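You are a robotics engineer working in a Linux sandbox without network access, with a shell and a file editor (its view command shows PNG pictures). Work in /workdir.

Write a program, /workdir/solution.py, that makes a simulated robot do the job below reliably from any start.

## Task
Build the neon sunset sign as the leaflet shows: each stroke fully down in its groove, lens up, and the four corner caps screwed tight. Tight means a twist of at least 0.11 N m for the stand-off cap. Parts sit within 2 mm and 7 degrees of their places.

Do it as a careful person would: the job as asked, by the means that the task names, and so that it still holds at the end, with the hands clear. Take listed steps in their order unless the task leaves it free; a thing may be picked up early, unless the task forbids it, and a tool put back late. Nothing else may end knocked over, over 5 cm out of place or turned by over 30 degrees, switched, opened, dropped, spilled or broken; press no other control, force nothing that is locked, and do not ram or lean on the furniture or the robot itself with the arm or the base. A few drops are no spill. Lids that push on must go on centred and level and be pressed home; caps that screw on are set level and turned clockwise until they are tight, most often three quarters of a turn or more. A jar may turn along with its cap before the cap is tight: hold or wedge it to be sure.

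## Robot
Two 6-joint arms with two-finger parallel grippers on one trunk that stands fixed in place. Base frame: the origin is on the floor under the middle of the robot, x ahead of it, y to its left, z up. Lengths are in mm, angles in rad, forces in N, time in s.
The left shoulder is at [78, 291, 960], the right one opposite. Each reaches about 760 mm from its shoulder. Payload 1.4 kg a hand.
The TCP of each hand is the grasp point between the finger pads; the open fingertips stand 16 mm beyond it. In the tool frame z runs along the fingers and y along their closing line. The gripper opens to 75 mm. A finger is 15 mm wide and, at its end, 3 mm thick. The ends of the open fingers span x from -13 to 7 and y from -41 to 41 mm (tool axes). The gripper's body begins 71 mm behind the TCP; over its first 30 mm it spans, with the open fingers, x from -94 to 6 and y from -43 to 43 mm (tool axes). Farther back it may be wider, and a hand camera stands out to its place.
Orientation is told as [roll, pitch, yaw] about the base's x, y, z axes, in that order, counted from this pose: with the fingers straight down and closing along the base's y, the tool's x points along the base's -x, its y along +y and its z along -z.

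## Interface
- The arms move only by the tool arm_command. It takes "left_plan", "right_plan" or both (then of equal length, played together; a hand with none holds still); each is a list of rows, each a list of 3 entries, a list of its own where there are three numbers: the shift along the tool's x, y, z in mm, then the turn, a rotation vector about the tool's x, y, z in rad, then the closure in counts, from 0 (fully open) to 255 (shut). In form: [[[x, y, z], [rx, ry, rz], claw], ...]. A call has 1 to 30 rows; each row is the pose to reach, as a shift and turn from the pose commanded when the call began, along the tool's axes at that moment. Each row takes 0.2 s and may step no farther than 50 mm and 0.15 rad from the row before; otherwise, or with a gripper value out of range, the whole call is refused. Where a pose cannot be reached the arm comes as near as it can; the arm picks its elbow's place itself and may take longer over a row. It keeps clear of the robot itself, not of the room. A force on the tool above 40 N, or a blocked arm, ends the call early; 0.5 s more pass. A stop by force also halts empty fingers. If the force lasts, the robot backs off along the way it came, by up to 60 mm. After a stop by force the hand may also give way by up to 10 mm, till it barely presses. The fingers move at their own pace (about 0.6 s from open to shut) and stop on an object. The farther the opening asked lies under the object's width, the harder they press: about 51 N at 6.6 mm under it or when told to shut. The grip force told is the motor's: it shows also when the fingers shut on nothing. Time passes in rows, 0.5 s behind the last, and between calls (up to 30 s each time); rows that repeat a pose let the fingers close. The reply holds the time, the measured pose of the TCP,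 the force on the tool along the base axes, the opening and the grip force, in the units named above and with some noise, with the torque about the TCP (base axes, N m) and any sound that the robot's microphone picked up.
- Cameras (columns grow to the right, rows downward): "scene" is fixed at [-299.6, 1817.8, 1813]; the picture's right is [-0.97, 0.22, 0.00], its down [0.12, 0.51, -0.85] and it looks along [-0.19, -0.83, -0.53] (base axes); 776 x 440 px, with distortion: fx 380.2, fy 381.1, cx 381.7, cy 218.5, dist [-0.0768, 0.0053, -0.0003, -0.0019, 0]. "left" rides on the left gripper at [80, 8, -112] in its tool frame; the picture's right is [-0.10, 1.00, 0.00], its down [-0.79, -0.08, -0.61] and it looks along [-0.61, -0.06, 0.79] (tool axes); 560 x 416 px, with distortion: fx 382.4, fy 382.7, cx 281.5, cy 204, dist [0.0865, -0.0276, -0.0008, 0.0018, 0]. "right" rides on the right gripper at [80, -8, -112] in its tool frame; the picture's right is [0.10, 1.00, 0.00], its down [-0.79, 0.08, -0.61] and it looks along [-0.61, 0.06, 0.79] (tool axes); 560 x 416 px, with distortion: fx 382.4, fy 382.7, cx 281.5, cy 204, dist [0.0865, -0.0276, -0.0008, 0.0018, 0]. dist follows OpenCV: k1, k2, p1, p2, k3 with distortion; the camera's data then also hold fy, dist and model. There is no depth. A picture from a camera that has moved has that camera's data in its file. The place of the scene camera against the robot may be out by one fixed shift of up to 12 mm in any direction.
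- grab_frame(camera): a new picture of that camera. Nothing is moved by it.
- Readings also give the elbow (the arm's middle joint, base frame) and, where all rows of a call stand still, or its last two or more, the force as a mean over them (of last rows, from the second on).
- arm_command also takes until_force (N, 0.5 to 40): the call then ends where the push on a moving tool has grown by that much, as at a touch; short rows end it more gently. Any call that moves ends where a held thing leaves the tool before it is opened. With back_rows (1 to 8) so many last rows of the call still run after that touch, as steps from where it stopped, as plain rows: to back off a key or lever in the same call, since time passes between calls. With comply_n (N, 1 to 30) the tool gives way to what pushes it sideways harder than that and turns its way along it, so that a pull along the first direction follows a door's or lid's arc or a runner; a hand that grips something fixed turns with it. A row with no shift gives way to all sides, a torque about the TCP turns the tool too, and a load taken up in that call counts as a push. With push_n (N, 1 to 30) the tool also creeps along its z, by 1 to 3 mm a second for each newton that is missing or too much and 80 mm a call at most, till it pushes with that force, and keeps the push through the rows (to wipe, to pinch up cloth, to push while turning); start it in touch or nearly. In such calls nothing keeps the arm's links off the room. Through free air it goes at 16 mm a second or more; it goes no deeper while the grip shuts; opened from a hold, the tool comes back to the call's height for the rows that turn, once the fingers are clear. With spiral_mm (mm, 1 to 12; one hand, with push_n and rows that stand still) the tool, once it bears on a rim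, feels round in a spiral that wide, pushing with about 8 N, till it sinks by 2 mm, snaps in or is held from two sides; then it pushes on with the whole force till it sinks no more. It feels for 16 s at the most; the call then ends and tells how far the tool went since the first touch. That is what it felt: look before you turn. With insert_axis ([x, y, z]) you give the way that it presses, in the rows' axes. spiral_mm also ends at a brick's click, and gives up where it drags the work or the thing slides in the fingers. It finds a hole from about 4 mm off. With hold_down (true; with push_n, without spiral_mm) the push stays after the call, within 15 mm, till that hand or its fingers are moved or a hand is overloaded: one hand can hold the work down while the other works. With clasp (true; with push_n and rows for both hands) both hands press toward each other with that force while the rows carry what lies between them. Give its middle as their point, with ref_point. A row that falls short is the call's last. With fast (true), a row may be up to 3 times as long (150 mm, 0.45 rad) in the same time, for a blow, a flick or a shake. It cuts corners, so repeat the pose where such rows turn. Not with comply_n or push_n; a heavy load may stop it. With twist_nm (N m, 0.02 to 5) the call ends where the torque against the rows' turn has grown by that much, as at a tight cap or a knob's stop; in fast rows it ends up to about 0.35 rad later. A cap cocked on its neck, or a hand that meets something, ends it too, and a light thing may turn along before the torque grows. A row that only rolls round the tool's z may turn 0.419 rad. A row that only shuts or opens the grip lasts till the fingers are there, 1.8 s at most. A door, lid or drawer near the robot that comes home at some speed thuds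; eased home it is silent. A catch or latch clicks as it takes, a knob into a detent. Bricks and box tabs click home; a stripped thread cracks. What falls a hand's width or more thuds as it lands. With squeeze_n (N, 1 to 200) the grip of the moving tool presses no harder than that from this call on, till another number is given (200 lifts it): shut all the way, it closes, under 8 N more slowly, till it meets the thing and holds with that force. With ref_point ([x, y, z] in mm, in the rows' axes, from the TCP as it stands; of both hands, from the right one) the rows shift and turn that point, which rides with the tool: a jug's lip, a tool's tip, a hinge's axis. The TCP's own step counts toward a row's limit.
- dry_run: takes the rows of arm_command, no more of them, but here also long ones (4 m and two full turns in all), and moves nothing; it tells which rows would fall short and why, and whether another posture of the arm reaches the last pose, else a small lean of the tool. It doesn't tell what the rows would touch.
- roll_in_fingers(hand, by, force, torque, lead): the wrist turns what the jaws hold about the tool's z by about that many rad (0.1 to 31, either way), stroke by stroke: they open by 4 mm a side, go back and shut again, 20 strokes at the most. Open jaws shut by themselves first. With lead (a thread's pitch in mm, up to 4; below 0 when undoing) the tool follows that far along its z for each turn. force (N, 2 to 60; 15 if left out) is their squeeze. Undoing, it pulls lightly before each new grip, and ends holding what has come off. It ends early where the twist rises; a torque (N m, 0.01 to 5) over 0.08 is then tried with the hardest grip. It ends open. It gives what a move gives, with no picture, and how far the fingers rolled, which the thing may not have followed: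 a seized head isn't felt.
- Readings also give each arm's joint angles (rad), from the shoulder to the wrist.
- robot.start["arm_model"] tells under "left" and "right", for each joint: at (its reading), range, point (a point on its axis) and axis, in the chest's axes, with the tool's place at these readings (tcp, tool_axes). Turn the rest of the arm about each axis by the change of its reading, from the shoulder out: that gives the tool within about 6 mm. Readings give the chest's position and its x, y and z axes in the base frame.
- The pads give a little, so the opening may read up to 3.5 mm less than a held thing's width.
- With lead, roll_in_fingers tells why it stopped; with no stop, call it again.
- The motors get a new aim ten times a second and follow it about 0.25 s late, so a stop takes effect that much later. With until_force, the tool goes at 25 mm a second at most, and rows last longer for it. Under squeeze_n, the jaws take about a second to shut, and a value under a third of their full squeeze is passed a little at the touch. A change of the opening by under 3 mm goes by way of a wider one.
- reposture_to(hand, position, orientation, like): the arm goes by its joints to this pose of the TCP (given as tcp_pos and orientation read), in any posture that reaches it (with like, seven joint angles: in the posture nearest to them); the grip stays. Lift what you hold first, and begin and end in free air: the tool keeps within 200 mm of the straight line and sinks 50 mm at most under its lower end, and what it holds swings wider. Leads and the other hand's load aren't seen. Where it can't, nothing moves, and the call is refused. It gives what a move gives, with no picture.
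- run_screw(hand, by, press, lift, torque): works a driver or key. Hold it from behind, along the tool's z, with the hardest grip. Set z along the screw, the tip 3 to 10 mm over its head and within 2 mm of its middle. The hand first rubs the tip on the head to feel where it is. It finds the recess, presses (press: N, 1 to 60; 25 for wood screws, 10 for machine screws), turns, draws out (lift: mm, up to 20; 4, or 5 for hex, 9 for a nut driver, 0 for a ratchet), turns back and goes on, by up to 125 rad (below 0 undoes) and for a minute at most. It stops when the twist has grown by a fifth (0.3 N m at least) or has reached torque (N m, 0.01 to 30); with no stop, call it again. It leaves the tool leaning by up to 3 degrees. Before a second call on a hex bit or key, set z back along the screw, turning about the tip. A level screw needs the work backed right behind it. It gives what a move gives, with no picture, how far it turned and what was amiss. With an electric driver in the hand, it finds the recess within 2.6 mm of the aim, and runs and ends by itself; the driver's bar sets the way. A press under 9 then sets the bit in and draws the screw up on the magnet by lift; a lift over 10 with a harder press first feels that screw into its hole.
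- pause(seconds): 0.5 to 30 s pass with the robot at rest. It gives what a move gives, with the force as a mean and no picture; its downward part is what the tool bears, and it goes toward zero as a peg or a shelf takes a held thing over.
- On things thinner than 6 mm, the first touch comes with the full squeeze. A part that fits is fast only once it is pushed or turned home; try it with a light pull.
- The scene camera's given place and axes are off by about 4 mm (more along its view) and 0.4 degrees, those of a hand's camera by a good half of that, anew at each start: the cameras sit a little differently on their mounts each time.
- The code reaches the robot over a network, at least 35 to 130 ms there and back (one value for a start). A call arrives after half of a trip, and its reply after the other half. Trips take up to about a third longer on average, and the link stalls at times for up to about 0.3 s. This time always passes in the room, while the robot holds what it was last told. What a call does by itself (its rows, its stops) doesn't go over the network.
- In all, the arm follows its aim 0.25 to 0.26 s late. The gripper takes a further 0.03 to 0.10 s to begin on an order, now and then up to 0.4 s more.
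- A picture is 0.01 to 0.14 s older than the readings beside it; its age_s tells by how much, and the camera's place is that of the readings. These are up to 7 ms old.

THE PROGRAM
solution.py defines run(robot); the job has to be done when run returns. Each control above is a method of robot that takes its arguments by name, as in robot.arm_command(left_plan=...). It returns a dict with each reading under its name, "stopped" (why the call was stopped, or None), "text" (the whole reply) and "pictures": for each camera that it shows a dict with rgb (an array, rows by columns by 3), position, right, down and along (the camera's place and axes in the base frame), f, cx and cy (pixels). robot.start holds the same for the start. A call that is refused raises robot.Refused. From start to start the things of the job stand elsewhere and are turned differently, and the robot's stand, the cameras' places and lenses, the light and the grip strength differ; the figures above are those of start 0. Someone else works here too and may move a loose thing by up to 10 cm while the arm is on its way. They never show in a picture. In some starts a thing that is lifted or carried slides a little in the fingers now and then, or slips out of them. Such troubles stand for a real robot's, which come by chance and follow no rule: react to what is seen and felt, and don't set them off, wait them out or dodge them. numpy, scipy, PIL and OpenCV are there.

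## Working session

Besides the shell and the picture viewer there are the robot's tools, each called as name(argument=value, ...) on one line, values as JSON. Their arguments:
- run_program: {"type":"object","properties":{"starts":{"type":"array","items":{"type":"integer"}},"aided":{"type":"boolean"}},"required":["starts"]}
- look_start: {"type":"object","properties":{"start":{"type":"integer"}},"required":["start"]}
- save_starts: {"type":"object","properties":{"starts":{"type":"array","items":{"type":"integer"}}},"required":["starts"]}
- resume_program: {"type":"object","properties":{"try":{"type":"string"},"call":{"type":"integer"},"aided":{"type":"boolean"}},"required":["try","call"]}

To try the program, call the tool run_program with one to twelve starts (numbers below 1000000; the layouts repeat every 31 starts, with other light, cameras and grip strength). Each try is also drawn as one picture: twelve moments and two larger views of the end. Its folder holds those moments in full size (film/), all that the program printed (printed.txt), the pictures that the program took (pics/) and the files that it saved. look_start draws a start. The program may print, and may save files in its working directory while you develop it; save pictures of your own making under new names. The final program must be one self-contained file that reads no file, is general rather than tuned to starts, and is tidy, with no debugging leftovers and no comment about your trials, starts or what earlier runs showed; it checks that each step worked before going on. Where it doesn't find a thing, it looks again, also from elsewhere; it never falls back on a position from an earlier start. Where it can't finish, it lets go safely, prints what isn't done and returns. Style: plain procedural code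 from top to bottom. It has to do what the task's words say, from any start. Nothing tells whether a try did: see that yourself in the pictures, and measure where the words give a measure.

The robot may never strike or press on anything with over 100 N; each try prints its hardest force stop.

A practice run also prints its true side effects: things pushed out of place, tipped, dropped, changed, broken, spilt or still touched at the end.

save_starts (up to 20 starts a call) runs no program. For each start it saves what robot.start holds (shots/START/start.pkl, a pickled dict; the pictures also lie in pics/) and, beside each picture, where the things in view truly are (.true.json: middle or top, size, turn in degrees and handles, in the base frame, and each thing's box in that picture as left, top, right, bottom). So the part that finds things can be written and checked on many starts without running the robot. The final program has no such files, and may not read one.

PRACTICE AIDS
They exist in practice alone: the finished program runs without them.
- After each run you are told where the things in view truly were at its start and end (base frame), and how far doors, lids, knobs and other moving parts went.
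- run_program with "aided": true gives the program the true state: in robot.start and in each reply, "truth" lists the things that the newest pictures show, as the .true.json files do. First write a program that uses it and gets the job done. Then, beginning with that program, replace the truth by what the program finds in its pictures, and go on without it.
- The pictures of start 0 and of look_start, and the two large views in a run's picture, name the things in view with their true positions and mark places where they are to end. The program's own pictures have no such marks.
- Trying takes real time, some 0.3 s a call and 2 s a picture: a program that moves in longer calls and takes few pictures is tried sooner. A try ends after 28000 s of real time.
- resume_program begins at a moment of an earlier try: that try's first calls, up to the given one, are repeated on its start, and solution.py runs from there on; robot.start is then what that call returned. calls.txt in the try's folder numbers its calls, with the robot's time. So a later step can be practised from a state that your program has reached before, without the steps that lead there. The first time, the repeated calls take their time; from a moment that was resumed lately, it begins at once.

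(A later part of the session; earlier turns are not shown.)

```bash
cd /workdir/dev; sed -n 1,330p src/p5_plan.py
```

```text
# ---------------------------------------------------------------- the map of the table

MAP_ORIGIN, MAP_CELL, MAP_SHAPE = np.array([100.0, -800.0]), 2.0, (800, 450)
MAP_POINTS = np.dstack([*np.meshgrid(MAP_ORIGIN[0] + MAP_CELL * np.arange(MAP_SHAPE[1]),
                                     MAP_ORIGIN[1] + MAP_CELL * np.arange(MAP_SHAPE[0])),
                        np.full(MAP_SHAPE, TABLE_Z)])
LEAFLET_HEIGHT, LEAFLET_SLOPE, LEAFLET_DEPTH, CLUTTER_HEIGHT = 265.0, 2.0, 200.0, 45.0
# On the map the arms' plate is higher than it is, since a camera right over it would see nothing.
PLATE = np.float32(np.where((MAP_POINTS[..., 0] < PLATE_FRONT - 40) & (np.abs(MAP_POINTS[..., 1]) < PLATE_HALF_WIDTH),
                            PLATE_TOP + 48, TABLE_Z))


def cells_of(points):
    return (points[..., :2] - MAP_ORIGIN) / MAP_CELL


def disc(radius):
    size = 2 * round(radius / MAP_CELL) + 1
    return cv2.getStructuringElement(cv2.MORPH_ELLIPSE, (size, size))


def board_footprint(board, margin=0.0):
    mask = np.zeros(MAP_SHAPE, np.uint8)
    corners = (BOARD_HALF + margin) * np.sign(STUDS)
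    fill_hull(mask, cells_of(apply(board, np.c_[corners, np.zeros(4)])))
    return mask


def map_table(views):
    """Finds the table's top and what stands on it for good: the leaflet and other clutter."""
    seen, wood, white = np.zeros((3,) + MAP_SHAPE, np.float32)
    for view in views:
        eye, pixels = view['camera'][:3, 3], project(view, MAP_POINTS)
        shown = at_pixels(view['free'], pixels) & (norm(MAP_POINTS[..., :2] - eye[:2]) < 2.2 * (eye[2] - TABLE_Z))
        shown &= (MAP_POINTS - eye) @ view['camera'][:3, 2] > 0
        seen += shown
        # The floor comes near the wood in colour, but is redder.
        redness = log_ratios(view['smooth'])[0] - log_ratios(ARM[view['hand']]['wood'])[0]
        wood += shown & at_pixels(colour_mask(view, 'wood') & (redness < 0.2), pixels)
        white += shown & at_pixels(colour_mask(view, 'white'), pixels)
    _, labels = cv2.connectedComponents(cv2.morphologyEx(np.uint8(wood > seen / 2), cv2.MORPH_OPEN, disc(12)))
    areas, table = np.bincount(labels.ravel()), np.zeros(MAP_SHAPE, np.uint8)
    fill_hull(table, np.argwhere((labels > 0) & (areas[labels] > 0.1 * areas[1:].max(initial=0)))[:, ::-1])
    hidden = np.uint8((seen > 0) & (wood == 0) & (MAP_POINTS[..., 0] > PLATE_FRONT + 50))
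    hidden &= 1 - board_footprint(WORLD['board'], 10)
    hidden = cv2.morphologyEx(cv2.morphologyEx(hidden, cv2.MORPH_CLOSE, disc(3)) & table, cv2.MORPH_OPEN, disc(18))
    heights = np.float32(CLUTTER_HEIGHT * hidden)
    count, labels = cv2.connectedComponents(hidden)
    for label in range(1, count):
        patch = labels == label
        if white[patch].sum() > 0.3 * seen[patch].sum() and patch.any(1).sum() * MAP_CELL > 150:
            behind = MAP_CELL * (np.arange(MAP_SHAPE[1]) - patch.argmax(1)[:, None])
            page = patch.any(1)[:, None] & (behind >= 0) & (behind < LEAFLET_DEPTH)
            heights[page] = np.minimum(20 + LEAFLET_SLOPE * behind[page], LEAFLET_HEIGHT)
    WORLD['fixtures'] = np.maximum(PLATE, TABLE_Z + cv2.dilate(heights, disc(4)))
    WORLD['table'] = table
    WORLD['unseen'] = np.uint8(seen == 0) & table


def draw_thing(heights, kind, T):
    points = apply(T, MESHES[kind])
    corners, top = np.int32(np.rint(cells_of(points) * 16)), float(points[..., 2].max())
    for near, far in zip(corners, corners[1:]):
        cv2.fillConvexPoly(heights, cv2.convexHull(np.vstack([near, far])), top, shift=4)


def draw_board(heights):
    board = WORLD['board']
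    np.maximum(heights, BOARD_Z * board_footprint(board, 1), out=heights)
    for groove in WORLD['filled']:
        draw_thing(heights, GROOVES[groove][0], board @ seat_of(groove))
    for stud, place in enumerate(STUDS):
        radius, top = (CAP_RADIUS, CAP_HEIGHT + 4) if stud in WORLD['capped'] else (STUD_RADIUS, STUD_HEIGHT)
        cell = np.rint(cells_of(apply(board, [*place, 0]))).astype(int)
        cv2.circle(heights, cell.tolist(), round(radius / MAP_CELL), BOARD_Z + top, -1)


def things_but(*left_out):
    return [thing for thing in WORLD['things'] if not any(thing is other for other in left_out)]


def height_maps(things=None, with_board=True):
    """The heights of what stands on the table: as they are, and widened for coarse checks."""
    heights = WORLD['fixtures'].copy()
    if with_board:
        draw_board(heights)
    for thing in WORLD['things'] if things is None else things:
        draw_thing(heights, thing['kind'], thing['pose'])
    return heights, cv2.dilate(heights, disc(8))


def box_points(low, high, spacing):
    """Points on the surface of a box."""
    runs = [np.linspace(a, b, max(2, math.ceil((b - a) / spacing) + 1)) for a, b in zip(low, high)]
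    grid = np.stack(np.meshgrid(*runs, indexing='ij'), -1).reshape(-1, 3)
    return grid[(np.isclose(grid, low) | np.isclose(grid, high)).any(1)]


def hand_points(hand, width):
    """Points on the hand at this opening: close together on the fingers' ends, sparse elsewhere."""
    def sections(levels, spacing):
        points = []
        for z in levels:
            front, back, thick = (np.interp(-z, -FINGER[:, 0], FINGER[:, k]) for k in (1, 2, 3))
            points += [(x, side * (width / 2 + y), z) for x in np.linspace(back, front, int((front - back) / spacing) + 2)
                       for y in (0, thick + 1) for side in (1, -1)]
        return np.array(points)

    y = 8 * SIDE[hand]
    return sections((16, 12, 7, 1, -6), 5), np.vstack([
        sections((-25, -45, -65), 25), box_points((-94, -50, -105), (8, 50, -71), 25),
        box_points((-80, -36, -200), (-8, 36, -130), 36), box_points((75, y - 13, -134), (100, y + 13, -108), 13),
        [(30, y, -110), (55, y, -112)]])


def clearance(maps, poses, points):
    """How high the hand stays, at the least, over all that is under it at these poses."""
    gaps = []
    for heights, cloud, margin in zip(maps, points, (0, 4)):
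        places = cloud @ np.swapaxes(poses[..., :3, :3], -1, -2) + poses[..., None, :3, 3]
        cells = np.rint(cells_of(places)).astype(int)
        under = heights[np.clip(cells[..., 1], 0, MAP_SHAPE[0] - 1), np.clip(cells[..., 0], 0, MAP_SHAPE[1] - 1)]
        gaps.append((places[..., 2] - under).min(-1) - margin)
    return np.minimum(*gaps)


# ---------------------------------------------------------------- getting about

CARRY_Z, EDGE_ROOM = 816.0, 115.0
# An arm whose elbow is bent less than this is stretched, and sways by centimetres as it moves; from there on it is steady.
STRETCHED_ELBOW, STEADY_ELBOW = 0.85, 1.05


def within_reach(hand, T, elbow=STRAIGHTEST_ELBOW):
    """The pose T, drawn toward the shoulder and leant as far as is needed to reach it with this bend of the elbow."""
    T = in_reach(hand, T, max(elbow, STRAIGHTEST_ELBOW + 0.01))
    joints = readings_for(hand, T)
    allowed = np.clip(joints, JOINT_LOW + 0.03, JOINT_HIGH - 0.03)
    return T if np.array_equal(joints, allowed) else true_pose(hand, allowed)


def above(hand, T, height):
    """The pose T raised, and drawn in where that would stretch the arm more."""
    return within_reach(hand, raised(T, height), min(elbow_at(hand, T) - 0.01, STRETCHED_ELBOW))


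def way_up(hand, T):
    """Poses from T up to the carrying level, and from there inward till the arm is steady."""
    height = CARRY_Z + 45 * max(0.0, STEADY_ELBOW - elbow_at(hand, T)) - apply(T, TIP)[2]
    path = [T] + [above(hand, T, share * height) for share in (0.2, 0.55, 1) if height > 0]
    steady = within_reach(hand, path[-1], STEADY_ELBOW)
    count = math.ceil(norm((steady - path[-1])[:3, 3]) / 14)
    return path + [blend(path[-1], steady, (i + 1) / count) for i in range(count)]


def drawn_in(hand, T, distance):
    outward = (T[:3, 3] - SHOULDER[hand]) * [1, 1, 0]
    return shifted(T, -unit(outward) * np.clip(norm(outward) - 330, 0, distance))


def from_edge(points):
    """How far points lie inside of the table's edge; below 0 they are over the floor."""
    table = np.pad(WORLD['table'], 1)
    depths = cv2.distanceTransform(table, cv2.DIST_L2, 5) - cv2.distanceTransform(1 - table, cv2.DIST_L2, 5)
    cells = np.clip(np.rint(cells_of(points)).astype(int) + 1, 0, np.array(MAP_SHAPE[::-1]) + 1)
    return MAP_CELL * depths[cells[..., 1], cells[..., 0]]


def inland(path, grip):
    """A path bent so that the thing held with this grip keeps back from the table's edge."""
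    places = (path @ grip)[:, :3, 3]
    depths, *around = from_edge(places + 30 * np.array([(0, 0, 0), (1, 0, 0), (0, 1, 0), (-1, 0, 0), (0, -1, 0)])[:, None])
    inward = unit(np.c_[around[0] - around[2], around[1] - around[3], np.zeros(len(path))])
    gone = np.r_[0, np.cumsum(norm(np.diff(places[:, :2], axis=0)))]
    wanted = np.minimum(np.minimum(depths[0] + 0.8 * gone, depths[-1] + 0.8 * (gone[-1] - gone)), EDGE_ROOM)
    return [shifted(T, shift) for T, shift in zip(path, inward * np.maximum(wanted - depths, 0)[:, None])]


def way_over(hand, start, end):
    """Poses from start to end at the carrying level, round the leaflet if that is in the way."""
    maps, (fine, coarse), held = height_maps(), hand_points(hand, 40), ARM[hand]['held']
    if held:
        fine = np.vstack([fine, apply(held['grip'], MESHES[held['kind']][::2, ::5].reshape(-1, 3))])
    wide, ways = cv2.dilate(maps[1], disc(18)), []
    for back, lift in ((0, 0), (0, 30), (60, 0), (130, 10), (220, 30)):
        stops = [start] + [within_reach(hand, raised(drawn_in(hand, T, back), lift), STEADY_ELBOW) for T in (start, end)
                           if back or lift] + [end]
        path = np.array([start] + [T for A, B in zip(stops, stops[1:]) for T in swing(hand, A, B)])
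        if held:
            path = [within_reach(hand, T, min(elbow_at(hand, own), STEADY_ELBOW) - 0.01)
                    for T, own in zip(inland(path, held['grip']), path)]
        path = np.array([within_reach(hand, T) for T in path])
        poses = np.concatenate([path, (path[1:] + path[:-1]) / 2])
        risk = (np.clip(12 - clearance((wide, wide), poses, (fine, coarse)), 0, 30).sum()
                + 20 * np.clip(8 - clearance(maps, poses, (fine, coarse)), 0, 30).sum())
        ways.append((risk + 15 * len(ways), len(ways), list(path)))
        if min(ways)[0] < 15 * len(ways):
            break
    return min(ways)[2]


def travel(hand, goal, claw=None):
    """Goes up, over and down to the goal."""
    arm, up, down = ARM[hand], way_up(hand, aim(hand)), way_up(hand, goal)[::-1]
    level = apply(up[0], TIP)[2]
    swaying = level < CARRY_Z + 50 and elbow_at(hand, up[0]) < STRETCHED_ELBOW + 0.1
    over = way_over(hand, up[-1], down[0])
    over = eased(over) if elbow_at(hand, np.array(over + down)).min() < SWINGING_ELBOW else over[1:]
    down = eased(down) if elbow_at(hand, goal) < STRETCHED_ELBOW + 0.1 else down[1:]
    if swaying or arm['adrift'] or level < BOARD_Z and claw not in (None, arm['claw']):
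        if not drive(hand, eased(up) if swaying else up[1:] or up) and arm['held']:
            return False
        anchor(hand)
        if swaying:
            calm(hand)
        up = []
    return drive(hand, up[1:] + over + down + [goal] * (1 if down else 2), claw)


def mirrored_pose(hand, x, y, z, heading, tilt):
    """A pose of the left hand, with its angles in degrees, or its mirror image for the right hand."""
    return tool_pose((x, y * SIDE[hand], z), math.radians(heading) * SIDE[hand], math.radians(tilt))


def park(hand):
    rest = mirrored_pose(hand, 232, 380, 930, 25, 5)
    return norm((tool(hand) - rest)[:3, 3]) < 30 or travel(hand, rest)


def view_pose(hand, point, distance, roll=0, tilt=0, side=0, maps=None):
    """A pose from which the camera sees this point well, or None; angles are in degrees."""
    heading = math.atan2(point[1] - SHOULDER[hand][1], point[0] - SHOULDER[hand][0])
    for lean in np.radians(tilt + np.array([0, 10, -10, 20, -20, 30])):
        T = pose(turn=(0, 0, heading)) @ pose(turn=(0, -lean, 0)) @ pose(turn=(math.radians(side), 0, 0))
        T[:3, :3] = T[:3, :3] @ pose(turn=(0, 0, math.radians(roll)))[:3, :3] @ FINGERS_DOWN
        sight = T[:3, :3] @ [-math.sin(0.45), 0, math.cos(0.45)]
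        T = shifted(T, np.array(point) - sight * distance - T[:3, :3] @ MOUNT[hand][:3, 3])
        if ease(hand, T) > 0.03 and clearance(maps or height_maps(), T, hand_points(hand, 40)) > 15:
            return T
    return None


# ---------------------------------------------------------------- grasps

TILTS = np.radians([-32, -24, -16, -8, 0, 8, 15, 22, 29, 35, 41, 46, 50])
GRIP_HEIGHT = 5.2
PICK_ROOM, RELEASE_ROOM = 11.0, 6.0
# Closing jaws turn a stroke that lies askew between them: degrees, added opening and cost.
SKEWS = [(0, 0, 0), (22, 10, 2.0), (-22, 10, 2.0), (42, 22, 4.0), (-42, 22, 4.0)]
# The cost of doing that with fingers that lean far: they are likely to push the stroke away.
LAST_RESORT = 60.0


def hold_at(place, yaw, tilt, past=0.0):
    """The TCP's pose for holding a thing whose foot is at this place; leaning fingers may reach past it."""
    tip = (past * math.sin(tilt), 0, GRIP_HEIGHT + 5.5 * abs(math.sin(tilt)))
    return tool_pose(apply(flat_pose(*place, yaw), tip), yaw, tilt)


def grasp_table(kind):
    """All grasps of an upright thing: the TCP's poses in its frame, their places, widths and costs."""
    if kind == 'cap':
        holds = [((0, 0), yaw, 2 * CAP_RADIUS, 0) for yaw in np.radians(np.arange(0, 180, 15))]
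    else:
        length = line_length(kind)
        distances = length / 2 + 6 * np.arange(-int((length / 2 - 7) / 6), int((length / 2 - 7) / 6) + 1)
        places, tangents = along_line(kind, distances)
        bends = norm(along_line(kind, distances + 6)[1] - along_line(kind, distances - 6)[1])
        off_middle = norm(places - MESHES[kind][:, 5, :2].mean(0))
        holds = [(place, math.atan2(tangent[1], tangent[0]), 8.0, off / 25 + bend)
                 for place, tangent, bend, off in zip(places, tangents, bends, off_middle - off_middle.min()) if bend < 0.38]
        if kind == 'ray':
            holds.append(((0, 0), math.pi / 2, length - 1, 1.0))
    # A cap that is caught short of its middle would be squeezed out.
    past = 5.0 if kind == 'cap' else 0.0
    grasps = [(hold_at((*place, 0), yaw + flip, tilt, past), (*place, 0), width, cost + ((tilt - 0.1) / 0.55) ** 2)
              for place, yaw, width, cost in holds for flip in (0, math.pi) for tilt in TILTS]
    return dict(zip(('pose', 'place', 'width', 'cost'), map(np.array, zip(*grasps))))


def fallen_table(width, length, place, height):
    """The grasps of a fallen thing, across its width or from foot to top, with the costs of turning it upright from each."""
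    turning = {(1, -32): 0.0, (1, -28): 1.5, (-1, 46): 2.0, (-1, 50): 2.5}
    grasps = [(hold_at(place, side * math.pi / 2, math.radians(tilt)), width, tilt, turning.get((side, tilt), np.inf))
              for side in (1, -1) for tilt in (-28, *np.rint(np.degrees(TILTS)))]
    grasps += [(hold_at((0, 0, height), yaw, tilt), length, math.degrees(tilt), np.inf) for yaw in (0, math.pi) for tilt in TILTS]
    poses, widths, tilts, righting = map(np.array, zip(*grasps))
    return {'pose': poses, 'place': np.zeros((len(poses), 3)), 'width': widths, 'righting': righting,
            'cost': (tilts / 45) ** 2 + 2 * (widths < width)}


GRASPS = {**{kind: grasp_table(kind) for kind in KINDS},
          'fallen ray': fallen_table(line_length('ray') - 1, STROKE_HEIGHT, (0, 1, -2.8), -3.6),
          'fallen cap': fallen_table(2 * CAP_RADIUS, CAP_HEIGHT, (0, 1, -0.8), 1.5)}


def reach_costs(hand, poses):
    """How awkward these poses are for an arm; inf where it can't reach them."""
    slack = ease(hand, poses)
    return np.where(slack > 0, 0.12 / (np.maximum(slack, 0) + 0.05), np.inf)


def pose_costs(hand, poses, openings, maps):
    """The costs of having the hand at these poses with these openings; inf where it can't be."""
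    costs = reach_costs(hand, poses)
    for opening in np.unique(openings):
        chosen = np.isfinite(costs) & (openings == opening)
        if chosen.any():
            fits = clearance(maps, poses[chosen], hand_points(hand, opening)) > 1
            roomy = clearance(maps, poses[chosen], hand_points(hand, opening + 6)) > 1
            costs[chosen] += np.where(fits, 0.6 * ~roomy, np.inf)
    return costs


def new_thing(kind, T, askew=False):
    """A loose thing; one that may not stand level is askew, and troubles mark grasps that failed."""
    return {'kind': kind, 'pose': T, 'askew': askew, 'moves': 0,
            'troubles': {hand: np.zeros(len(GRASPS[kind]['cost'])) for hand in HANDS}}


def blame(thing, hand, grasp):
    """Makes a grasp, and those like it, less likely to be chosen again."""
    axes = GRASPS[thing['kind']]['pose'][:, :3, :3]
    thing['troubles'][hand] += 1.5 * np.exp(-((axes - axes[grasp]) ** 2).sum((1, 2)) / 0.3)
    thing['troubles'][hand][grasp] += 1.5


def skewed(kind, grasp, degrees):
    return turned(GRASPS[kind]['pose'][grasp], (0, 0, math.radians(degrees)), GRASPS[kind]['place'][grasp])
```

```bash
cd /workdir/dev; sed -n 330,534p src/p5_plan.py; grep -n "fallen\|FALLS\|righting" src/p6_survey.py src/p7_c_board.py src/p7_e_cap.py src/p4_motion.py src/p2_board.py; sed -n '/^def stand_up/,$p' src/p7_c_board.py
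```

```text
    return turned(GRASPS[kind]['pose'][grasp], (0, 0, math.radians(degrees)), GRASPS[kind]['place'][grasp])


def pick_costs(hand, thing, maps):
    """For each grasp the cost of picking a thing up with it, and the number of the skew it takes."""
    table, costs = GRASPS[thing['kind']], []
    risks = np.where(table['width'] > 8, np.inf, LAST_RESORT * (table['pose'][:, 2, 2] > -0.8))
    for degrees, wider, extra in SKEWS:
        holds = np.array([skewed(thing['kind'], grasp, degrees) for grasp in range(len(table['pose']))])
        costs.append(table['cost'] + thing['troubles'][hand] + (extra + risks if degrees else 0)
                     + pose_costs(hand, thing['pose'] @ holds, table['width'] + PICK_ROOM + wider, maps))
        if np.isfinite(costs[0]).any():
            break
    return np.min(costs, 0), np.argmin(costs, 0)


# ---------------------------------------------------------------- ways into the grooves

# A stroke goes in with one corner of an end first: its pitch and roll for that, and their cost.
LEAD_TILTS = [(math.radians(9), math.radians(14), 0.0), (math.radians(6), math.radians(7), 1.5)]
FOOT_HALF_WIDTH = PROFILE[0, 0]


def leads_of(kind):
    """The ends that can go in first, as frames with x out of the stroke, each with the side that dips."""
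    line, leads = MESHES[kind][:, 5, :2], []
    for end, before in ((0, 1), (-1, -2)):
        frame = flat_pose(*line[end], 0, math.atan2(*(line[end] - line[before])[::-1]))
        rest = apply(inverse(frame), MESHES[kind][:, 5] * [1, 1, 0])
        leads += [{'frame': frame, 'side': side} for side in (1, -1)
                  if (-rest @ [0.16, 0.25 * side, 0] >= 0.11 * norm(rest) - 0.01).all()]
    return leads


LEADS = {kind: leads_of(kind) for kind in LINES}


def led_in(way, place, share=1.0, yaw=0.0):
    """A stroke's pose on its way into a groove, with its lead at a place counted from the groove's mouth."""
    turn = share * np.array([-way['side'] * way['roll'], way['pitch'], 0])
    lift = GROOVE_DEPTH + FOOT_HALF_WIDTH * abs(turn[0])
    return (WORLD['board'] @ way['seat'] @ way['frame'] @ pose(np.add(place, (0, 0, lift)), (0, 0, yaw))
            @ pose(turn=turn) @ inverse(way['frame']))


def ways_into(groove):
    kind, seat = GROOVES[groove][0], seat_of(groove)
    seats = [seat, seat @ pose(turn=(0, 0, math.pi))] if kind in REVERSIBLE else [seat]
    return [dict(lead, seat=seat, pitch=pitch, roll=roll, cost=cost)
            for seat in seats for lead in LEADS[kind] for pitch, roll, cost in LEAD_TILTS]


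def pressing_costs(hand, poses, openings, maps):
    """As pose_costs; an arm that is nearly straight has no feeling, and a camera that is low has no view."""
    lowness = np.arccos(-(poses @ MOUNT[hand])[..., 2, 2])
    return (pose_costs(hand, poses, openings, maps) + 12 * np.maximum(1.0 - elbow_at(hand, poses), 0)
            + 12 * np.maximum(lowness - 1.2, 0))


def way_costs(hand, groove, grasps, maps):
    """The costs of each way into a groove (rows) with each of these grasps (columns)."""
    table, costs = GRASPS[GROOVES[groove][0]], []
    holds, widths = table['pose'][grasps], table['width'][grasps]
    for way in ways_into(groove):
        level = pressing_costs(hand, led_in(way, (0, 0, -2), 0) @ holds, widths + RELEASE_ROOM, maps)
        tilted = pressing_costs(hand, led_in(way, (-3, 0, 0)) @ holds, widths + 4, maps)
        lever = norm((holds @ [*TIP, 1])[:, :2] - way['frame'][:2, 3])
        costs.append(way['cost'] + np.maximum(level, tilted) + lever / 40)
    return np.array(costs)


def groove_costs(hand, groove, maps):
    """For each grasp, the cost of setting a stroke into its groove with it."""
    return way_costs(hand, groove, slice(None), maps).min(0)


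# ---------------------------------------------------------------- ways onto the studs

CAP_OPENING = 2 * CAP_RADIUS + 8


def stud_place(stud):
    return apply(WORLD['board'], [*STUDS[stud], 0])


def turning_hold(stud, heading, tilt):
    return hold_at(stud_place(stud) + [0, 0, 0.8], heading, tilt)


def turning_way(hands, stud, maps):
    """The hand, tilt, middle heading and sweep that turn a stud's cap with the arm bent and at rest; or None."""
    ways = []
    for hand, tilt in product(hands, TILTS[TILTS >= 0]):
        yaws = math.atan2(*(stud_place(stud) - SHOULDER[hand])[1::-1]) + np.radians(np.arange(-120, 121, 4))
        poses = np.array([turning_hold(stud, yaw, tilt) for yaw in yaws])
        fine, rooms = ease(hand, poses) > 0.04, []
        # An open finger that brushes a stroke's end can flick it out of its groove.
        for wider, danger in ((0, 16), (4, 10), (8, 1.5), (12, 0)):
            fine = fine & (clearance(maps, poses, hand_points(hand, CAP_OPENING + wider)) > 1)
            rooms.append((fine, danger))
        joints, bends = readings_for(hand, poses), elbow_at(hand, poses)
        for (elbow, risk), (fine, danger) in product(((1.0, 0), (0.85, 0.7), (0.72, 1.5), (0.5, 8)), rooms):
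            edges = np.nonzero(np.diff(np.r_[0, fine & (bends > elbow), 0]))[0]
            for first, end in zip(edges[::2], edges[1::2]):
                spare = max(0, end - first - 37) // 2
                span = slice(first + spare, end - spare)
                sweep, stir = np.ptp(yaws[span]), np.abs(np.diff(joints[span, :3], axis=0)).sum()
                if sweep > 0.3:
                    ways.append({'hand': hand, 'tilt': tilt, 'middle': yaws[span].mean(), 'sweep': sweep,
                                 'cost': (4 + 6 * stir) / sweep + risk + danger + 12 * max(tilt - 0.27, 0), 'dbg': (risk, danger)})
    return min(ways, key=lambda way: way['cost'], default=None)


def heading_of(T):
    """The heading that a tool with a level closing line leans along."""
    return np.arctan2(-T[..., 0, 1], T[..., 1, 1])


def stud_costs(hand, stud, maps):
    """For each grasp, the cost of setting a cap onto a stud with it."""
    table, way = GRASPS['cap'], turning_way([hand], stud, maps)
    if way is None:
        return np.full(len(table['cost']), np.inf)
    caps = np.array([flat_pose(*stud_place(stud) + [0, 0, 5], way['middle'] - own) for own in heading_of(table['pose'])])
    return pressing_costs(hand, caps @ table['pose'], table['width'] + RELEASE_ROOM, maps) + 1


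# ---------------------------------------------------------------- plans

def free_places(kind, maps, avoid=None):
    """Poses at which a thing can be set down on the open table, and how cramped or near the edge each one is."""
    free = WORLD['table'] & (1 - WORLD['unseen']) & np.uint8(maps[0] <= TABLE_Z)
    room = MAP_CELL * cv2.distanceTransform(free if avoid is None else free & (1 - avoid), cv2.DIST_L2, 5)
    spots = MAP_POINTS[::12, ::12][(room[::12, ::12] > 12) & (MAP_POINTS[::12, ::12, 0] > PLATE_FRONT + 80)]
    spots = spots[np.argsort(np.max([norm(spots - SHOULDER[hand]) for hand in HANDS], 0))][:260]
    poses = np.array([flat_pose(*spot, yaw) for spot in spots for yaw in np.radians(range(0, 360, 20))]).reshape(-1, 4, 4)
    outline = MESHES[kind][:, [1, 5, 9, 13] if kind.endswith('cap') else [1, 5, 9]].reshape(-1, 3)
    cells = np.rint(cells_of(outline @ np.swapaxes(poses[:, :3, :3], 1, 2) + poses[:, None, :3, 3])).astype(int)
    least = room[np.clip(cells[..., 1], 0, MAP_SHAPE[0] - 1), np.clip(cells[..., 0], 0, MAP_SHAPE[1] - 1)].min(1)
    poses, least = poses[least > 20], least[least > 20]
    return poses, 25 / np.minimum(least, 45) + np.maximum(EDGE_ROOM - from_edge(poses[:, :3, 3]), 0) / 70


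def best_legs(kind, places, costs, maps=None):
    """For each place the cheapest of both hands' best grasps, in all and at each tilt: costs, hands and grasps."""
    table, legs = GRASPS[kind], []
    for hand in HANDS:
        order = np.argsort(costs[hand])
        for grasp in np.union1d(order[:12], order[np.unique(table['pose'][order, 2, 0].round(2), return_index=True)[1]]):
            if np.isfinite(costs[hand][grasp]):
                poses = places @ table['pose'][grasp]
                there = (reach_costs(hand, poses) if maps is None else
                         pose_costs(hand, poses, np.full(len(poses), table['width'][grasp] + PICK_ROOM), maps))
                legs.append((costs[hand][grasp] + there, hand, grasp))
    if not legs:
        return np.full(len(places), np.inf), None, None
    totals, hands, grasps = map(np.array, zip(*legs))
    return totals.min(0), hands[totals.argmin(0)], grasps[totals.argmin(0)]


def any_grasp(kind):
    return {hand: GRASPS[kind]['cost'] for hand in HANDS}


def staging_plan(thing, first, second, avoid=None):
    """The best place on the table between a first and a second grasp, by their costs for each hand."""
    kind, maps = thing['kind'], height_maps(things_but(thing))
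    places, cramped = free_places(kind, maps, avoid)
    if not len(places):
        return None
    rough = cramped + sum(best_legs(kind, places, costs)[0] for costs in (first, second))
    chosen = np.argsort(rough)[:300]
    there, hands, grasps = best_legs(kind, places[chosen], first, maps)
    onward = best_legs(kind, places[chosen], second, maps)[0]
    best = np.argmin(cramped[chosen] + there + onward)
    if not np.isfinite(there[best] + onward[best]):
        return None
    return {'cost': there[best] + onward[best], 'onward': onward[best], 'hand': str(hands[best]),
            'grasp': grasps[best], 'place': places[chosen[best]]}


def plan_for(things, finish):
    """The next move for one of these things: to its goal, or to a place from where it can get there."""
    kind, maps, plans, picks = things[0]['kind'], height_maps(), [], []
    for thing in things:
        picks.append({hand: pick_costs(hand, thing, maps) for hand in HANDS})
        for hand, (costs, skews) in picks[-1].items():
            total = costs + finish[hand] + (np.inf if thing['askew'] else 0)
            plans.append({'cost': total.min(), 'thing': thing, 'hand': hand, 'grasp': total.argmin(),
                          'skew': skews[total.argmin()]})
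    best = min(plans, key=lambda plan: plan['cost'])
    onward = {hand: finish[hand] + GRASPS[kind]['cost'] for hand in HANDS}
    least = min(costs.min() for costs in onward.values())
    if best['cost'] < least + 3.5 + 3 * best['thing']['moves']:
        return best
    staged = []
    for thing, choices in zip(things, picks):
        first = {hand: choices[hand][0] for hand in HANDS}
        plan = staging_plan(thing, first, onward)
        # Where one place on the way isn't enough, any place will do from which the thing is easy to take.
        if plan is None and not np.isfinite(best['cost']) and np.isfinite(least) and thing['moves'] < 3:
            plan = staging_plan(thing, {hand: first[hand] + 20 for hand in HANDS}, any_grasp(kind))
        if plan and plan['onward'] < best['cost'] - 2:
            staged.append(dict(plan, thing=thing, skew=choices[plan['hand']][1][plan['grasp']]))
    return min(staged, key=lambda plan: plan['cost'], default=best if np.isfinite(best['cost']) else None)
src/p7_c_board.py:139:    arranged, righting = False, kind in FALLS
src/p7_c_board.py:141:        if righting and known('fallen ' + kind):
src/p7_c_board.py:142:            righting = stand_up(kind)
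src/p7_c_board.py:171:    """Looks along a fallen ray, from either end, to tell its lens from its foot."""
src/p7_c_board.py:174:        fits = [ray_fit(view, 'fallen ray', thing['pose'] @ T, close_spread(thing), (0,)) for T in (np.eye(4), flip)]
src/p7_c_board.py:175:        log('  fallen', [fit and round(float(fit['miss']), 2) for fit in fits], true_near(thing['pose'][:3, 3]))  #DBG
src/p7_c_board.py:184:    """Takes a fallen ray or cap across its width and sets it on its foot; False if it can't be taken."""
src/p7_c_board.py:185:    fallen = 'fallen ' + kind
src/p7_c_board.py:186:    for thing in known(fallen) if kind == 'ray' else ():
src/p7_c_board.py:188:    hand = fetch(fallen, lambda hand, maps: GRASPS[fallen]['righting'])
src/p7_c_board.py:190:        return not known(fallen)
src/p7_c_board.py:191:    print(f'Setting a {fallen} upright.')
src/p7_c_board.py:193:    grip = held['grip'] @ FALLS[kind]
def stand_up(kind):
    """Takes a fallen ray or cap across its width and sets it on its foot; False if it can't be taken."""
    fallen = 'fallen ' + kind
    for thing in known(fallen) if kind == 'ray' else ():
        tell_sides(thing)
    hand = fetch(fallen, lambda hand, maps: GRASPS[fallen]['righting'])
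    if hand is None:
        return not known(fallen)
    print(f'Setting a {fallen} upright.')
    held, holds = ARM[hand]['held'], GRASPS[kind]['pose']
    grip = held['grip'] @ FALLS[kind]
    grasp = np.argmin(((holds - inverse(grip))[:, :3, :3] ** 2).sum((1, 2)))
    log('STAND UP', hand, np.degrees(turn_of(grip @ pose() @ holds[grasp])))  #DBG
    # The wrist turns as far as the table lets it; the thing drops through the last few degrees.
    grip[:3, :3] = holds[grasp, :3, :3].T
    ARM[hand]['held'] = dict(new_thing(kind, levelled(held['pose'], TABLE_Z)), grasp=grasp, grip=grip, taken=grip)
    rise(hand, 45)
    set_aside(hand)
    return True
```

```bash
cd /workdir/dev; sed -n 118,183p src/p7_c_board.py; cat src/p4_motion.py; cat x_under2.py; cat mk.sh src/dbg.py; grep -n "COLOUR_OF\|KINDS" src/p6_survey.py src/p2_board.py
```

```text
        if not move_away(things[0], way):
            stuck.append(things[0])
    for _ in range(10):
        if board_distance(levelled(WORLD['board'], BOARD_Z), goal) < 12 or not pull_board(goal):
            break
    return board_distance(levelled(WORLD['board'], BOARD_Z), start) > 8


# ---------------------------------------------------------------- fetching

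def search_under_board(kind):
    """Draws the board away from where a thing slipped, as it may have rolled in under it, and looks for it again."""
    place, board = WORLD['slips'].pop(kind, None), levelled(WORLD['board'], BOARD_Z)
    if place is not None and gap_to_board(board, place[None]) < 150:
        place = apply(board, (*np.clip(apply(inverse(board), place)[:2], 45 - BOARD_HALF, BOARD_HALF - 45), -20))
        arrange_board([place])
    return search(kind, board[:3, 3] if place is None else place)


def fetch(kind, finish):
    """Gets a thing into a hand that can bring it to its goal, at the cost finish(hand, maps); the hand, or None."""
    arranged, righting = False, kind in FALLS
    for _ in range(22):
        if righting and known('fallen ' + kind):
            righting = stand_up(kind)
            continue
        if not known(kind):
            if kind not in KINDS or not (search(kind, WORLD['board'][:3, 3]) or search_under_board(kind)):
                return None
            continue
        askew = [thing for thing in known(kind) if thing['askew']]
        maps = height_maps(things_but(*askew))
        costs = {hand: finish(hand, maps) for hand in HANDS}
        awkward = min((costs[hand] + GRASPS[kind]['cost']).min() for hand in HANDS) > 7
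        plan = plan_for(askew or known(kind), costs)
        log('PLAN', kind, plan and (plan['hand'], round(float(plan['cost']), 1), plan['thing']['pose'][:3, 3].round().tolist(), 'tilt', round(180 - lean_of(GRASPS[kind]['pose'][plan['grasp']])), 'skew', int(plan['skew']), plan['place'][:2, 3].tolist() if 'place' in plan else ''))  #DBG
        stuck = plan is None or plan['cost'] > LAST_RESORT
        if stuck and any(clear_round(thing) or rake(thing) for thing in known(kind) if not can_pick(thing, maps)):
            continue
        if (stuck or awkward and not askew) and not arranged:
            arranged = True
            if arrange_board():
                continue
        if plan is None:
            return None
        if pick(plan):
            if 'place' not in plan:
                return plan['hand']
            put_down(plan['hand'], plan['place'])
    return None


def tell_sides(thing):
    """Looks along a fallen ray, from either end, to tell its lens from its foot."""
    flip, for_flip = flat_pose(0, 0, 0, math.pi), 0.0
    for _, view in zip(range(3), close_views(nearer_hand(thing['pose'][:3, 3]), thing['pose'], (0, 180))):
        fits = [ray_fit(view, 'fallen ray', thing['pose'] @ T, close_spread(thing), (0,)) for T in (np.eye(4), flip)]
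        log('  fallen', [fit and round(float(fit['miss']), 2) for fit in fits], true_near(thing['pose'][:3, 3]))  #DBG
        if all(fits) and min(fit['miss'] for fit in fits) < 0.85:
            thing['pose'], for_flip = fits[0]['pose'], for_flip + fits[0]['miss'] - fits[1]['miss']
        if abs(for_flip) > 0.25:
            break
    thing['pose'] = thing['pose'] @ (flip if for_flip > 0 else np.eye(4))


def stand_up(kind):

# ---------------------------------------------------------------- moving

SHUT = 255
# With its elbow straighter than this an arm swings for a while after a move.
SWINGING_ELBOW = 1.3


def claw_for(width):
    return int(np.clip(round(SHUT * (1 - width / FULL_OPENING)), 0, SHUT))


def take_readings(reply):
    for hand in HANDS:
        T = pose(reply[hand + '_tcp_pos'])
        T[:3, :3] = Rotation.from_euler('xyz', reply[hand + '_orientation']).as_matrix() @ FINGERS_DOWN
        ARM[hand].update(read=T, joints=backward(hand, T), width=reply[hand + '_width'])
    WORLD['time'] = reply['t']  #DBG
    WORLD['reply'] = {k: v for k, v in reply.items() if k not in ('pictures', 'truth')}  #DBG


def tool(hand):
    """Where the TCP is."""
    return true_pose(hand, ARM[hand]['joints'])


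def aim(hand):
    """Where the TCP was last told to be."""
    return true_pose(hand, backward(hand, ARM[hand]['aim']))


def within_a_row(A, B):
    step = inverse(A) @ B
    return max(norm(step[:3, 3]) / 48, norm(turn_of(step)) / 0.14)


def drive(hand, path, claw=None, **options):
    """Plays a list of true poses; True where it ran to its end."""
    arm = ARM[hand]
    arm['claw'] = arm['claw'] if claw is None else claw
    aims, rows = [arm['aim']] + list(forward(hand, readings_for(hand, np.array(path)))), []
    for A, B in zip(aims, aims[1:]):
        count = max(1, math.ceil(within_a_row(A, B) / (3 if options.get('fast') else 1)))
        rows += [blend(A, B, (i + 1) / count) for i in range(count)]
    joints = backward(hand, np.array(aims))
    arm['swinging'] |= (elbow_at(hand, true_pose(hand, joints[-8:])).min() < SWINGING_ELBOW
                        and np.ptp(joints, axis=0).max() > 0.012)
    while rows:
        steps = [inverse(arm['aim']) @ T for T in rows[:30]]
        count = next((i for i, step in enumerate(steps) if norm(turn_of(step)) > 2.7), len(steps))
        plan = [[step[:3, 3].tolist(), turn_of(step).tolist(), arm['claw']] for step in steps[:count]]
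        arm['aim'], rows = rows[count - 1], rows[count:]
        reply = WORLD['robot'].arm_command(**{hand + '_plan': plan}, **options)
        take_readings(reply)
        trace('drive', reply, plan)  #DBG
        arm['stop'] = reply['stopped'] or ''
        if arm['stop'] or 'out of reach' in reply['text']:
            log('STOPPED', reply['stopped'])  #DBG
            arm.update(aim=arm['read'], adrift=True)
            return False
    return True


def calm(hand):
    """Waits till the arm has stopped swinging."""
    for seconds in (0.5, 0.8) * 3 if ARM[hand]['swinging'] else ():
        before = apply(tool(hand), TIP)
        take_readings(WORLD['robot'].pause(seconds=seconds))
        WORLD['calls'] += 1  #DBG
        log('  calm', apply(tool(hand), TIP) - before, ARM[hand]['joints'][2]) if norm(apply(tool(hand), TIP) - before) > 0.7 else 0  #DBG
        if norm(apply(tool(hand), TIP) - before) < 0.7:
            break
    ARM[hand]['swinging'] = False


def anchor(hand):
    """After a stop the arm's own aim isn't known; in free air this sets it anew."""
    arm, robot = ARM[hand], WORLD['robot']
    if arm['adrift']:
        angles = Rotation.from_matrix(arm['aim'][:3, :3] @ FINGERS_DOWN).as_euler('xyz')
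        try:
            reply = robot.reposture_to(hand=hand, position=arm['aim'][:3, 3].tolist(), orientation=angles.tolist(),
                                       like=np.insert(arm['joints'], 2, 0).tolist())
        except robot.Refused:
            log('REFUSED anchor')  #DBG
            return
        take_readings(reply)
        trace('anchor', reply, None)  #DBG
        arm['adrift'] = False


def set_grip(hand, width, **options):
    return drive(hand, [aim(hand)], claw_for(width), **options)


def unload(hand):
    """Takes all but a little of the push off the tool; slowly, or the arm would spring up."""
    start, now = aim(hand), tool(hand)
    end = pushing(hand, now, apply(now, TIP), (0, 0, -0.6), 0)
    drive(hand, [blend(start, end, share) for share in (0.22, 0.44, 0.62, 0.77, 0.88, 0.96, 1)])


def rise(hand, height):
    return drive(hand, [above(hand, tool(hand), share * height + 3) for share in (0, 0.15, 0.4, 0.7, 1)])


def lag_of(hand):
    """How far the joints' aims lie beyond the joints."""
    return backward(hand, ARM[hand]['aim']) - ARM[hand]['joints']


def pushing(hand, T, point, force, lag):
    """The aim at which the soft arm, with its tool held at the pose T, pushes with a force at a point."""
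    joints = readings_for(hand, T)
    local = inverse(true_pose(hand, joints)) @ [*point, 1]
    levers = (true_pose(hand, joints + 0.001 * np.eye(6)) @ local)[:, :3] - point
    joints = joints + lag + levers @ force / JOINT_STIFFNESS
    return in_reach(hand, true_pose(hand, np.clip(joints, JOINT_LOW + 0.01, JOINT_HIGH - 0.01)), STRAIGHTEST_ELBOW - 0.01)


def miss_of(hand, goal):
    """How far the fingertips are from their place at the goal, and the turn that is left."""
    now = tool(hand)
    return apply(goal, TIP) - apply(now, TIP), turn_of(goal @ inverse(now))


def settle(hand, goal, level, height, turn=0.02, tries=6):
    """Creeps up to a pose until it is within these distances of it, sideways and in height."""
    for attempt in range(tries + 1):
        calm(hand)
        shift, twist = miss_of(hand, goal)
        log('  settle', shift, np.degrees(twist), (aim(hand) - tool(hand))[:3, 3].round())  #DBG
        beside = norm(shift[:2]) > level or norm(twist) > turn
        there, held_up = not beside and abs(shift[2]) < height, norm((aim(hand) - tool(hand))[:3, 3]) > 22
        if there or attempt == tries or attempt and held_up:
            return there
        # Small corrections to the side would upset the height, through the joints' friction.
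        end = goal if beside or norm(shift) > 8 else raised(tool(hand), shift[2])
        start, end = aim(hand), pushing(hand, end, end[:3, 3], np.zeros(3), lag_of(hand))
        shares = (0.1, 0.3, 0.52, 0.72, 0.87, 0.96, 1) if norm(shift) > 8 else (0.5, 0.85, 1)
        if not drive(hand, [blend(start, end, share) for share in shares]):
            return False


def look(hand):
    """A new view from this hand's camera."""
    calm(hand)
    reply = WORLD['robot'].grab_frame(camera=hand)
    view = make_view(hand, reply['pictures'][hand], ARM[hand]['joints'], ARM[hand]['width'])
    WORLD['truth'] = reply.get('truth')  #DBG
    keep_view(view, reply['pictures'][hand])  #DBG
    return view


def swing(hand, start, end):
    """Poses along the joints' own way from start to end, nowhere lower than the straight line."""
    first, last = readings_for(hand, start), readings_for(hand, end)
    fine = true_pose(hand, first + np.linspace(0, 1, 11)[:, None] * (last - first))
    count = math.ceil(10.5 * max(within_a_row(A, B) for A, B in zip(fine, fine[1:])) + 1e-6)
    shares = np.linspace(0, 1, count + 1)[1:]
    path = true_pose(hand, first + shares[:, None] * (last - first))
    path[:, 2, 3] = np.maximum(path[:, 2, 3], start[2, 3] + shares * (end[2, 3] - start[2, 3]))
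    return list(path)


def eased(path):
    """The same way, with its speed run up and down over a second, in which an arm's swing cancels out."""
    last = len(path) - 1
    marks = np.convolve(np.pad(np.arange(last + 1.0), 4, 'edge'), np.ones(5), 'valid')[1:] / 5
    return [blend(path[int(mark)], path[min(int(mark) + 1, last)], mark % 1) for mark in marks]


# ---------------------------------------------------------------- the job

def rake_in_far_things():
    """While the jib is still loose, draws in what is out of the hands' reach."""
    for _ in range(10):
        far = [thing for thing in WORLD['things'] if not can_pick(thing, height_maps([thing]))]
        if not far or not (any(clear_round(thing) or rake(thing) for thing in far) or arrange_board()):
            return


def mend_strokes():
    """Checks all strokes that are in, and sets those in again that have come up."""
    for groove in unseated_grooves():
        note_unseated(groove)
        build_stroke(groove)


def build_sign():
    """Does the leaflet's steps in their order, and ends at the first one that can't be done."""
    if not survey():
        return
    for t in known('sun'): forget(t)
    WORLD['slips']['sun']=np.array([608.,155,755])
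    log('FOUND',search_under_board('sun'))
    build_stroke(0)


def hands_clear():
    """Sets down whatever is still held, and draws both arms back."""
    for hand in HANDS:
        if holding(hand):
            set_aside(hand)
        park(hand)


def run(robot):
    begin(robot)
    try:  #DBG
        work(robot)  #DBG
    finally:  #DBG
        dump()  #DBG
def work(robot):  #DBG
    for step in (build_sign, hands_clear):
        try:
            step()
        except Exception as trouble:
            print(f'Had to stop: {trouble!r}')
            import traceback; traceback.print_exc()  #DBG
    undone = [f'stroke {groove + 1} ({kind})' for groove, (kind, *_) in enumerate(GROOVES) if groove not in WORLD['filled']]
    undone += [f'cap {stud + 1}' for stud in range(len(STUDS)) if stud not in WORLD['tight']]
    print('Not done: ' + ', '.join(undone) if undone else 'The sign is built.')
#!/bin/bash
# usage: mk.sh main.py  -> builds solution.py and dev/lib.py
cd /workdir/dev
cat src/p[1-7]_*.py src/dbg.py > lib.py
cat lib.py ${1:-src/p8_main.py} > ../solution.py

import pickle, time, copy  #DBG
VIEWS = []  #DBG
TRACE = []  #DBG
def log(*a):  #DBG
    line = ' '.join(str(x) for x in ['[%.0f c%d v%d]' % (WORLD.get('time', 0), WORLD.get('calls', 0), len(VIEWS) - 1)] + [np.round(x, 2).tolist() if isinstance(x, (np.ndarray, float, np.floating)) else x for x in a])  #DBG
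    open('log.txt', 'a').write(line + '\n')  #DBG
def trace(tag, reply, plans):  #DBG
    TRACE.append((tag, {k: v for k, v in reply.items() if k not in ('pictures', 'truth')}, {h: ARM[h]['aim'].copy() for h in HANDS}))  #DBG
    WORLD['calls'] = WORLD.get('calls', 0) + 1  #DBG
    extra = [l for l in reply['text'].split('\n') if l and not l.startswith(('left_', 'right_', 'chest', 't:', 'stops so far')) and 'joints allow' not in l]  #DBG
    if extra: log('TEXT', *extra)  #DBG
def snapshot():  #DBG
    return copy.deepcopy(dict(arm={h: dict(ARM[h], held=ARM[h]['held'] and dict(ARM[h]['held'], view=None)) for h in HANDS}, world={k: v for k, v in WORLD.items() if k not in ('robot', 'table', 'unseen', 'fixtures', 'misses', 'reply', 'truth', 'views')}))  #DBG
def keep_view(view, picture):  #DBG
    WORLD['calls'] = WORLD.get('calls', 0) + 1  #DBG
    view['n'] = len(VIEWS)  #DBG
    s = snapshot()  #DBG
    for h in HANDS: s['arm'][h]['sights'] = [0] * len(s['arm'][h]['sights'])  #DBG
    VIEWS.append(dict(hand=view['hand'], joints=view['joints'], width=view['width'], picture={k: v for k, v in picture.items() if k != 'rgb'}, state=s, truth=WORLD.get('truth')))  #DBG
def dump():  #DBG
    pickle.dump(dict(views=VIEWS, trace=TRACE, arm={h: dict(ARM[h], held=None) for h in HANDS}, world={k: v for k, v in WORLD.items() if k not in ('robot', 'views')}), open('dump.pkl', 'wb'))  #DBG
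def off_seat(T, groove, board=None):  #DBG
    d = inverse((WORLD['board'] if board is None else board) @ seat_of(groove)) @ T  #DBG
    if d[0, 0] < 0: d = pose(turn=(0, 0, math.pi)) @ d  #DBG
    return np.r_[d[:3, 3], np.degrees(turn_of(d))]  #DBG
def true_near(place):  #DBG
    things = [t for t in WORLD.get('truth') or [] if 'board' not in t['name']]  #DBG
    t = min(things, key=lambda t: norm(np.array(t['centre']) - place), default=None)  #DBG
    return t and (t['name'], t['centre'], t.get('yaw'), t.get('tilt'), t.get('foot_top_z'))  #DBG
def true_board():  #DBG
    return [(t['centre'][:2], t['yaw']) for t in WORLD.get('truth') or [] if 'board' in t['name']]  #DBG
src/p6_survey.py:94:        for fit in find_things(past_board(view), KINDS, where=lambda place: on_open_table(place) and beside_board(place)):
```

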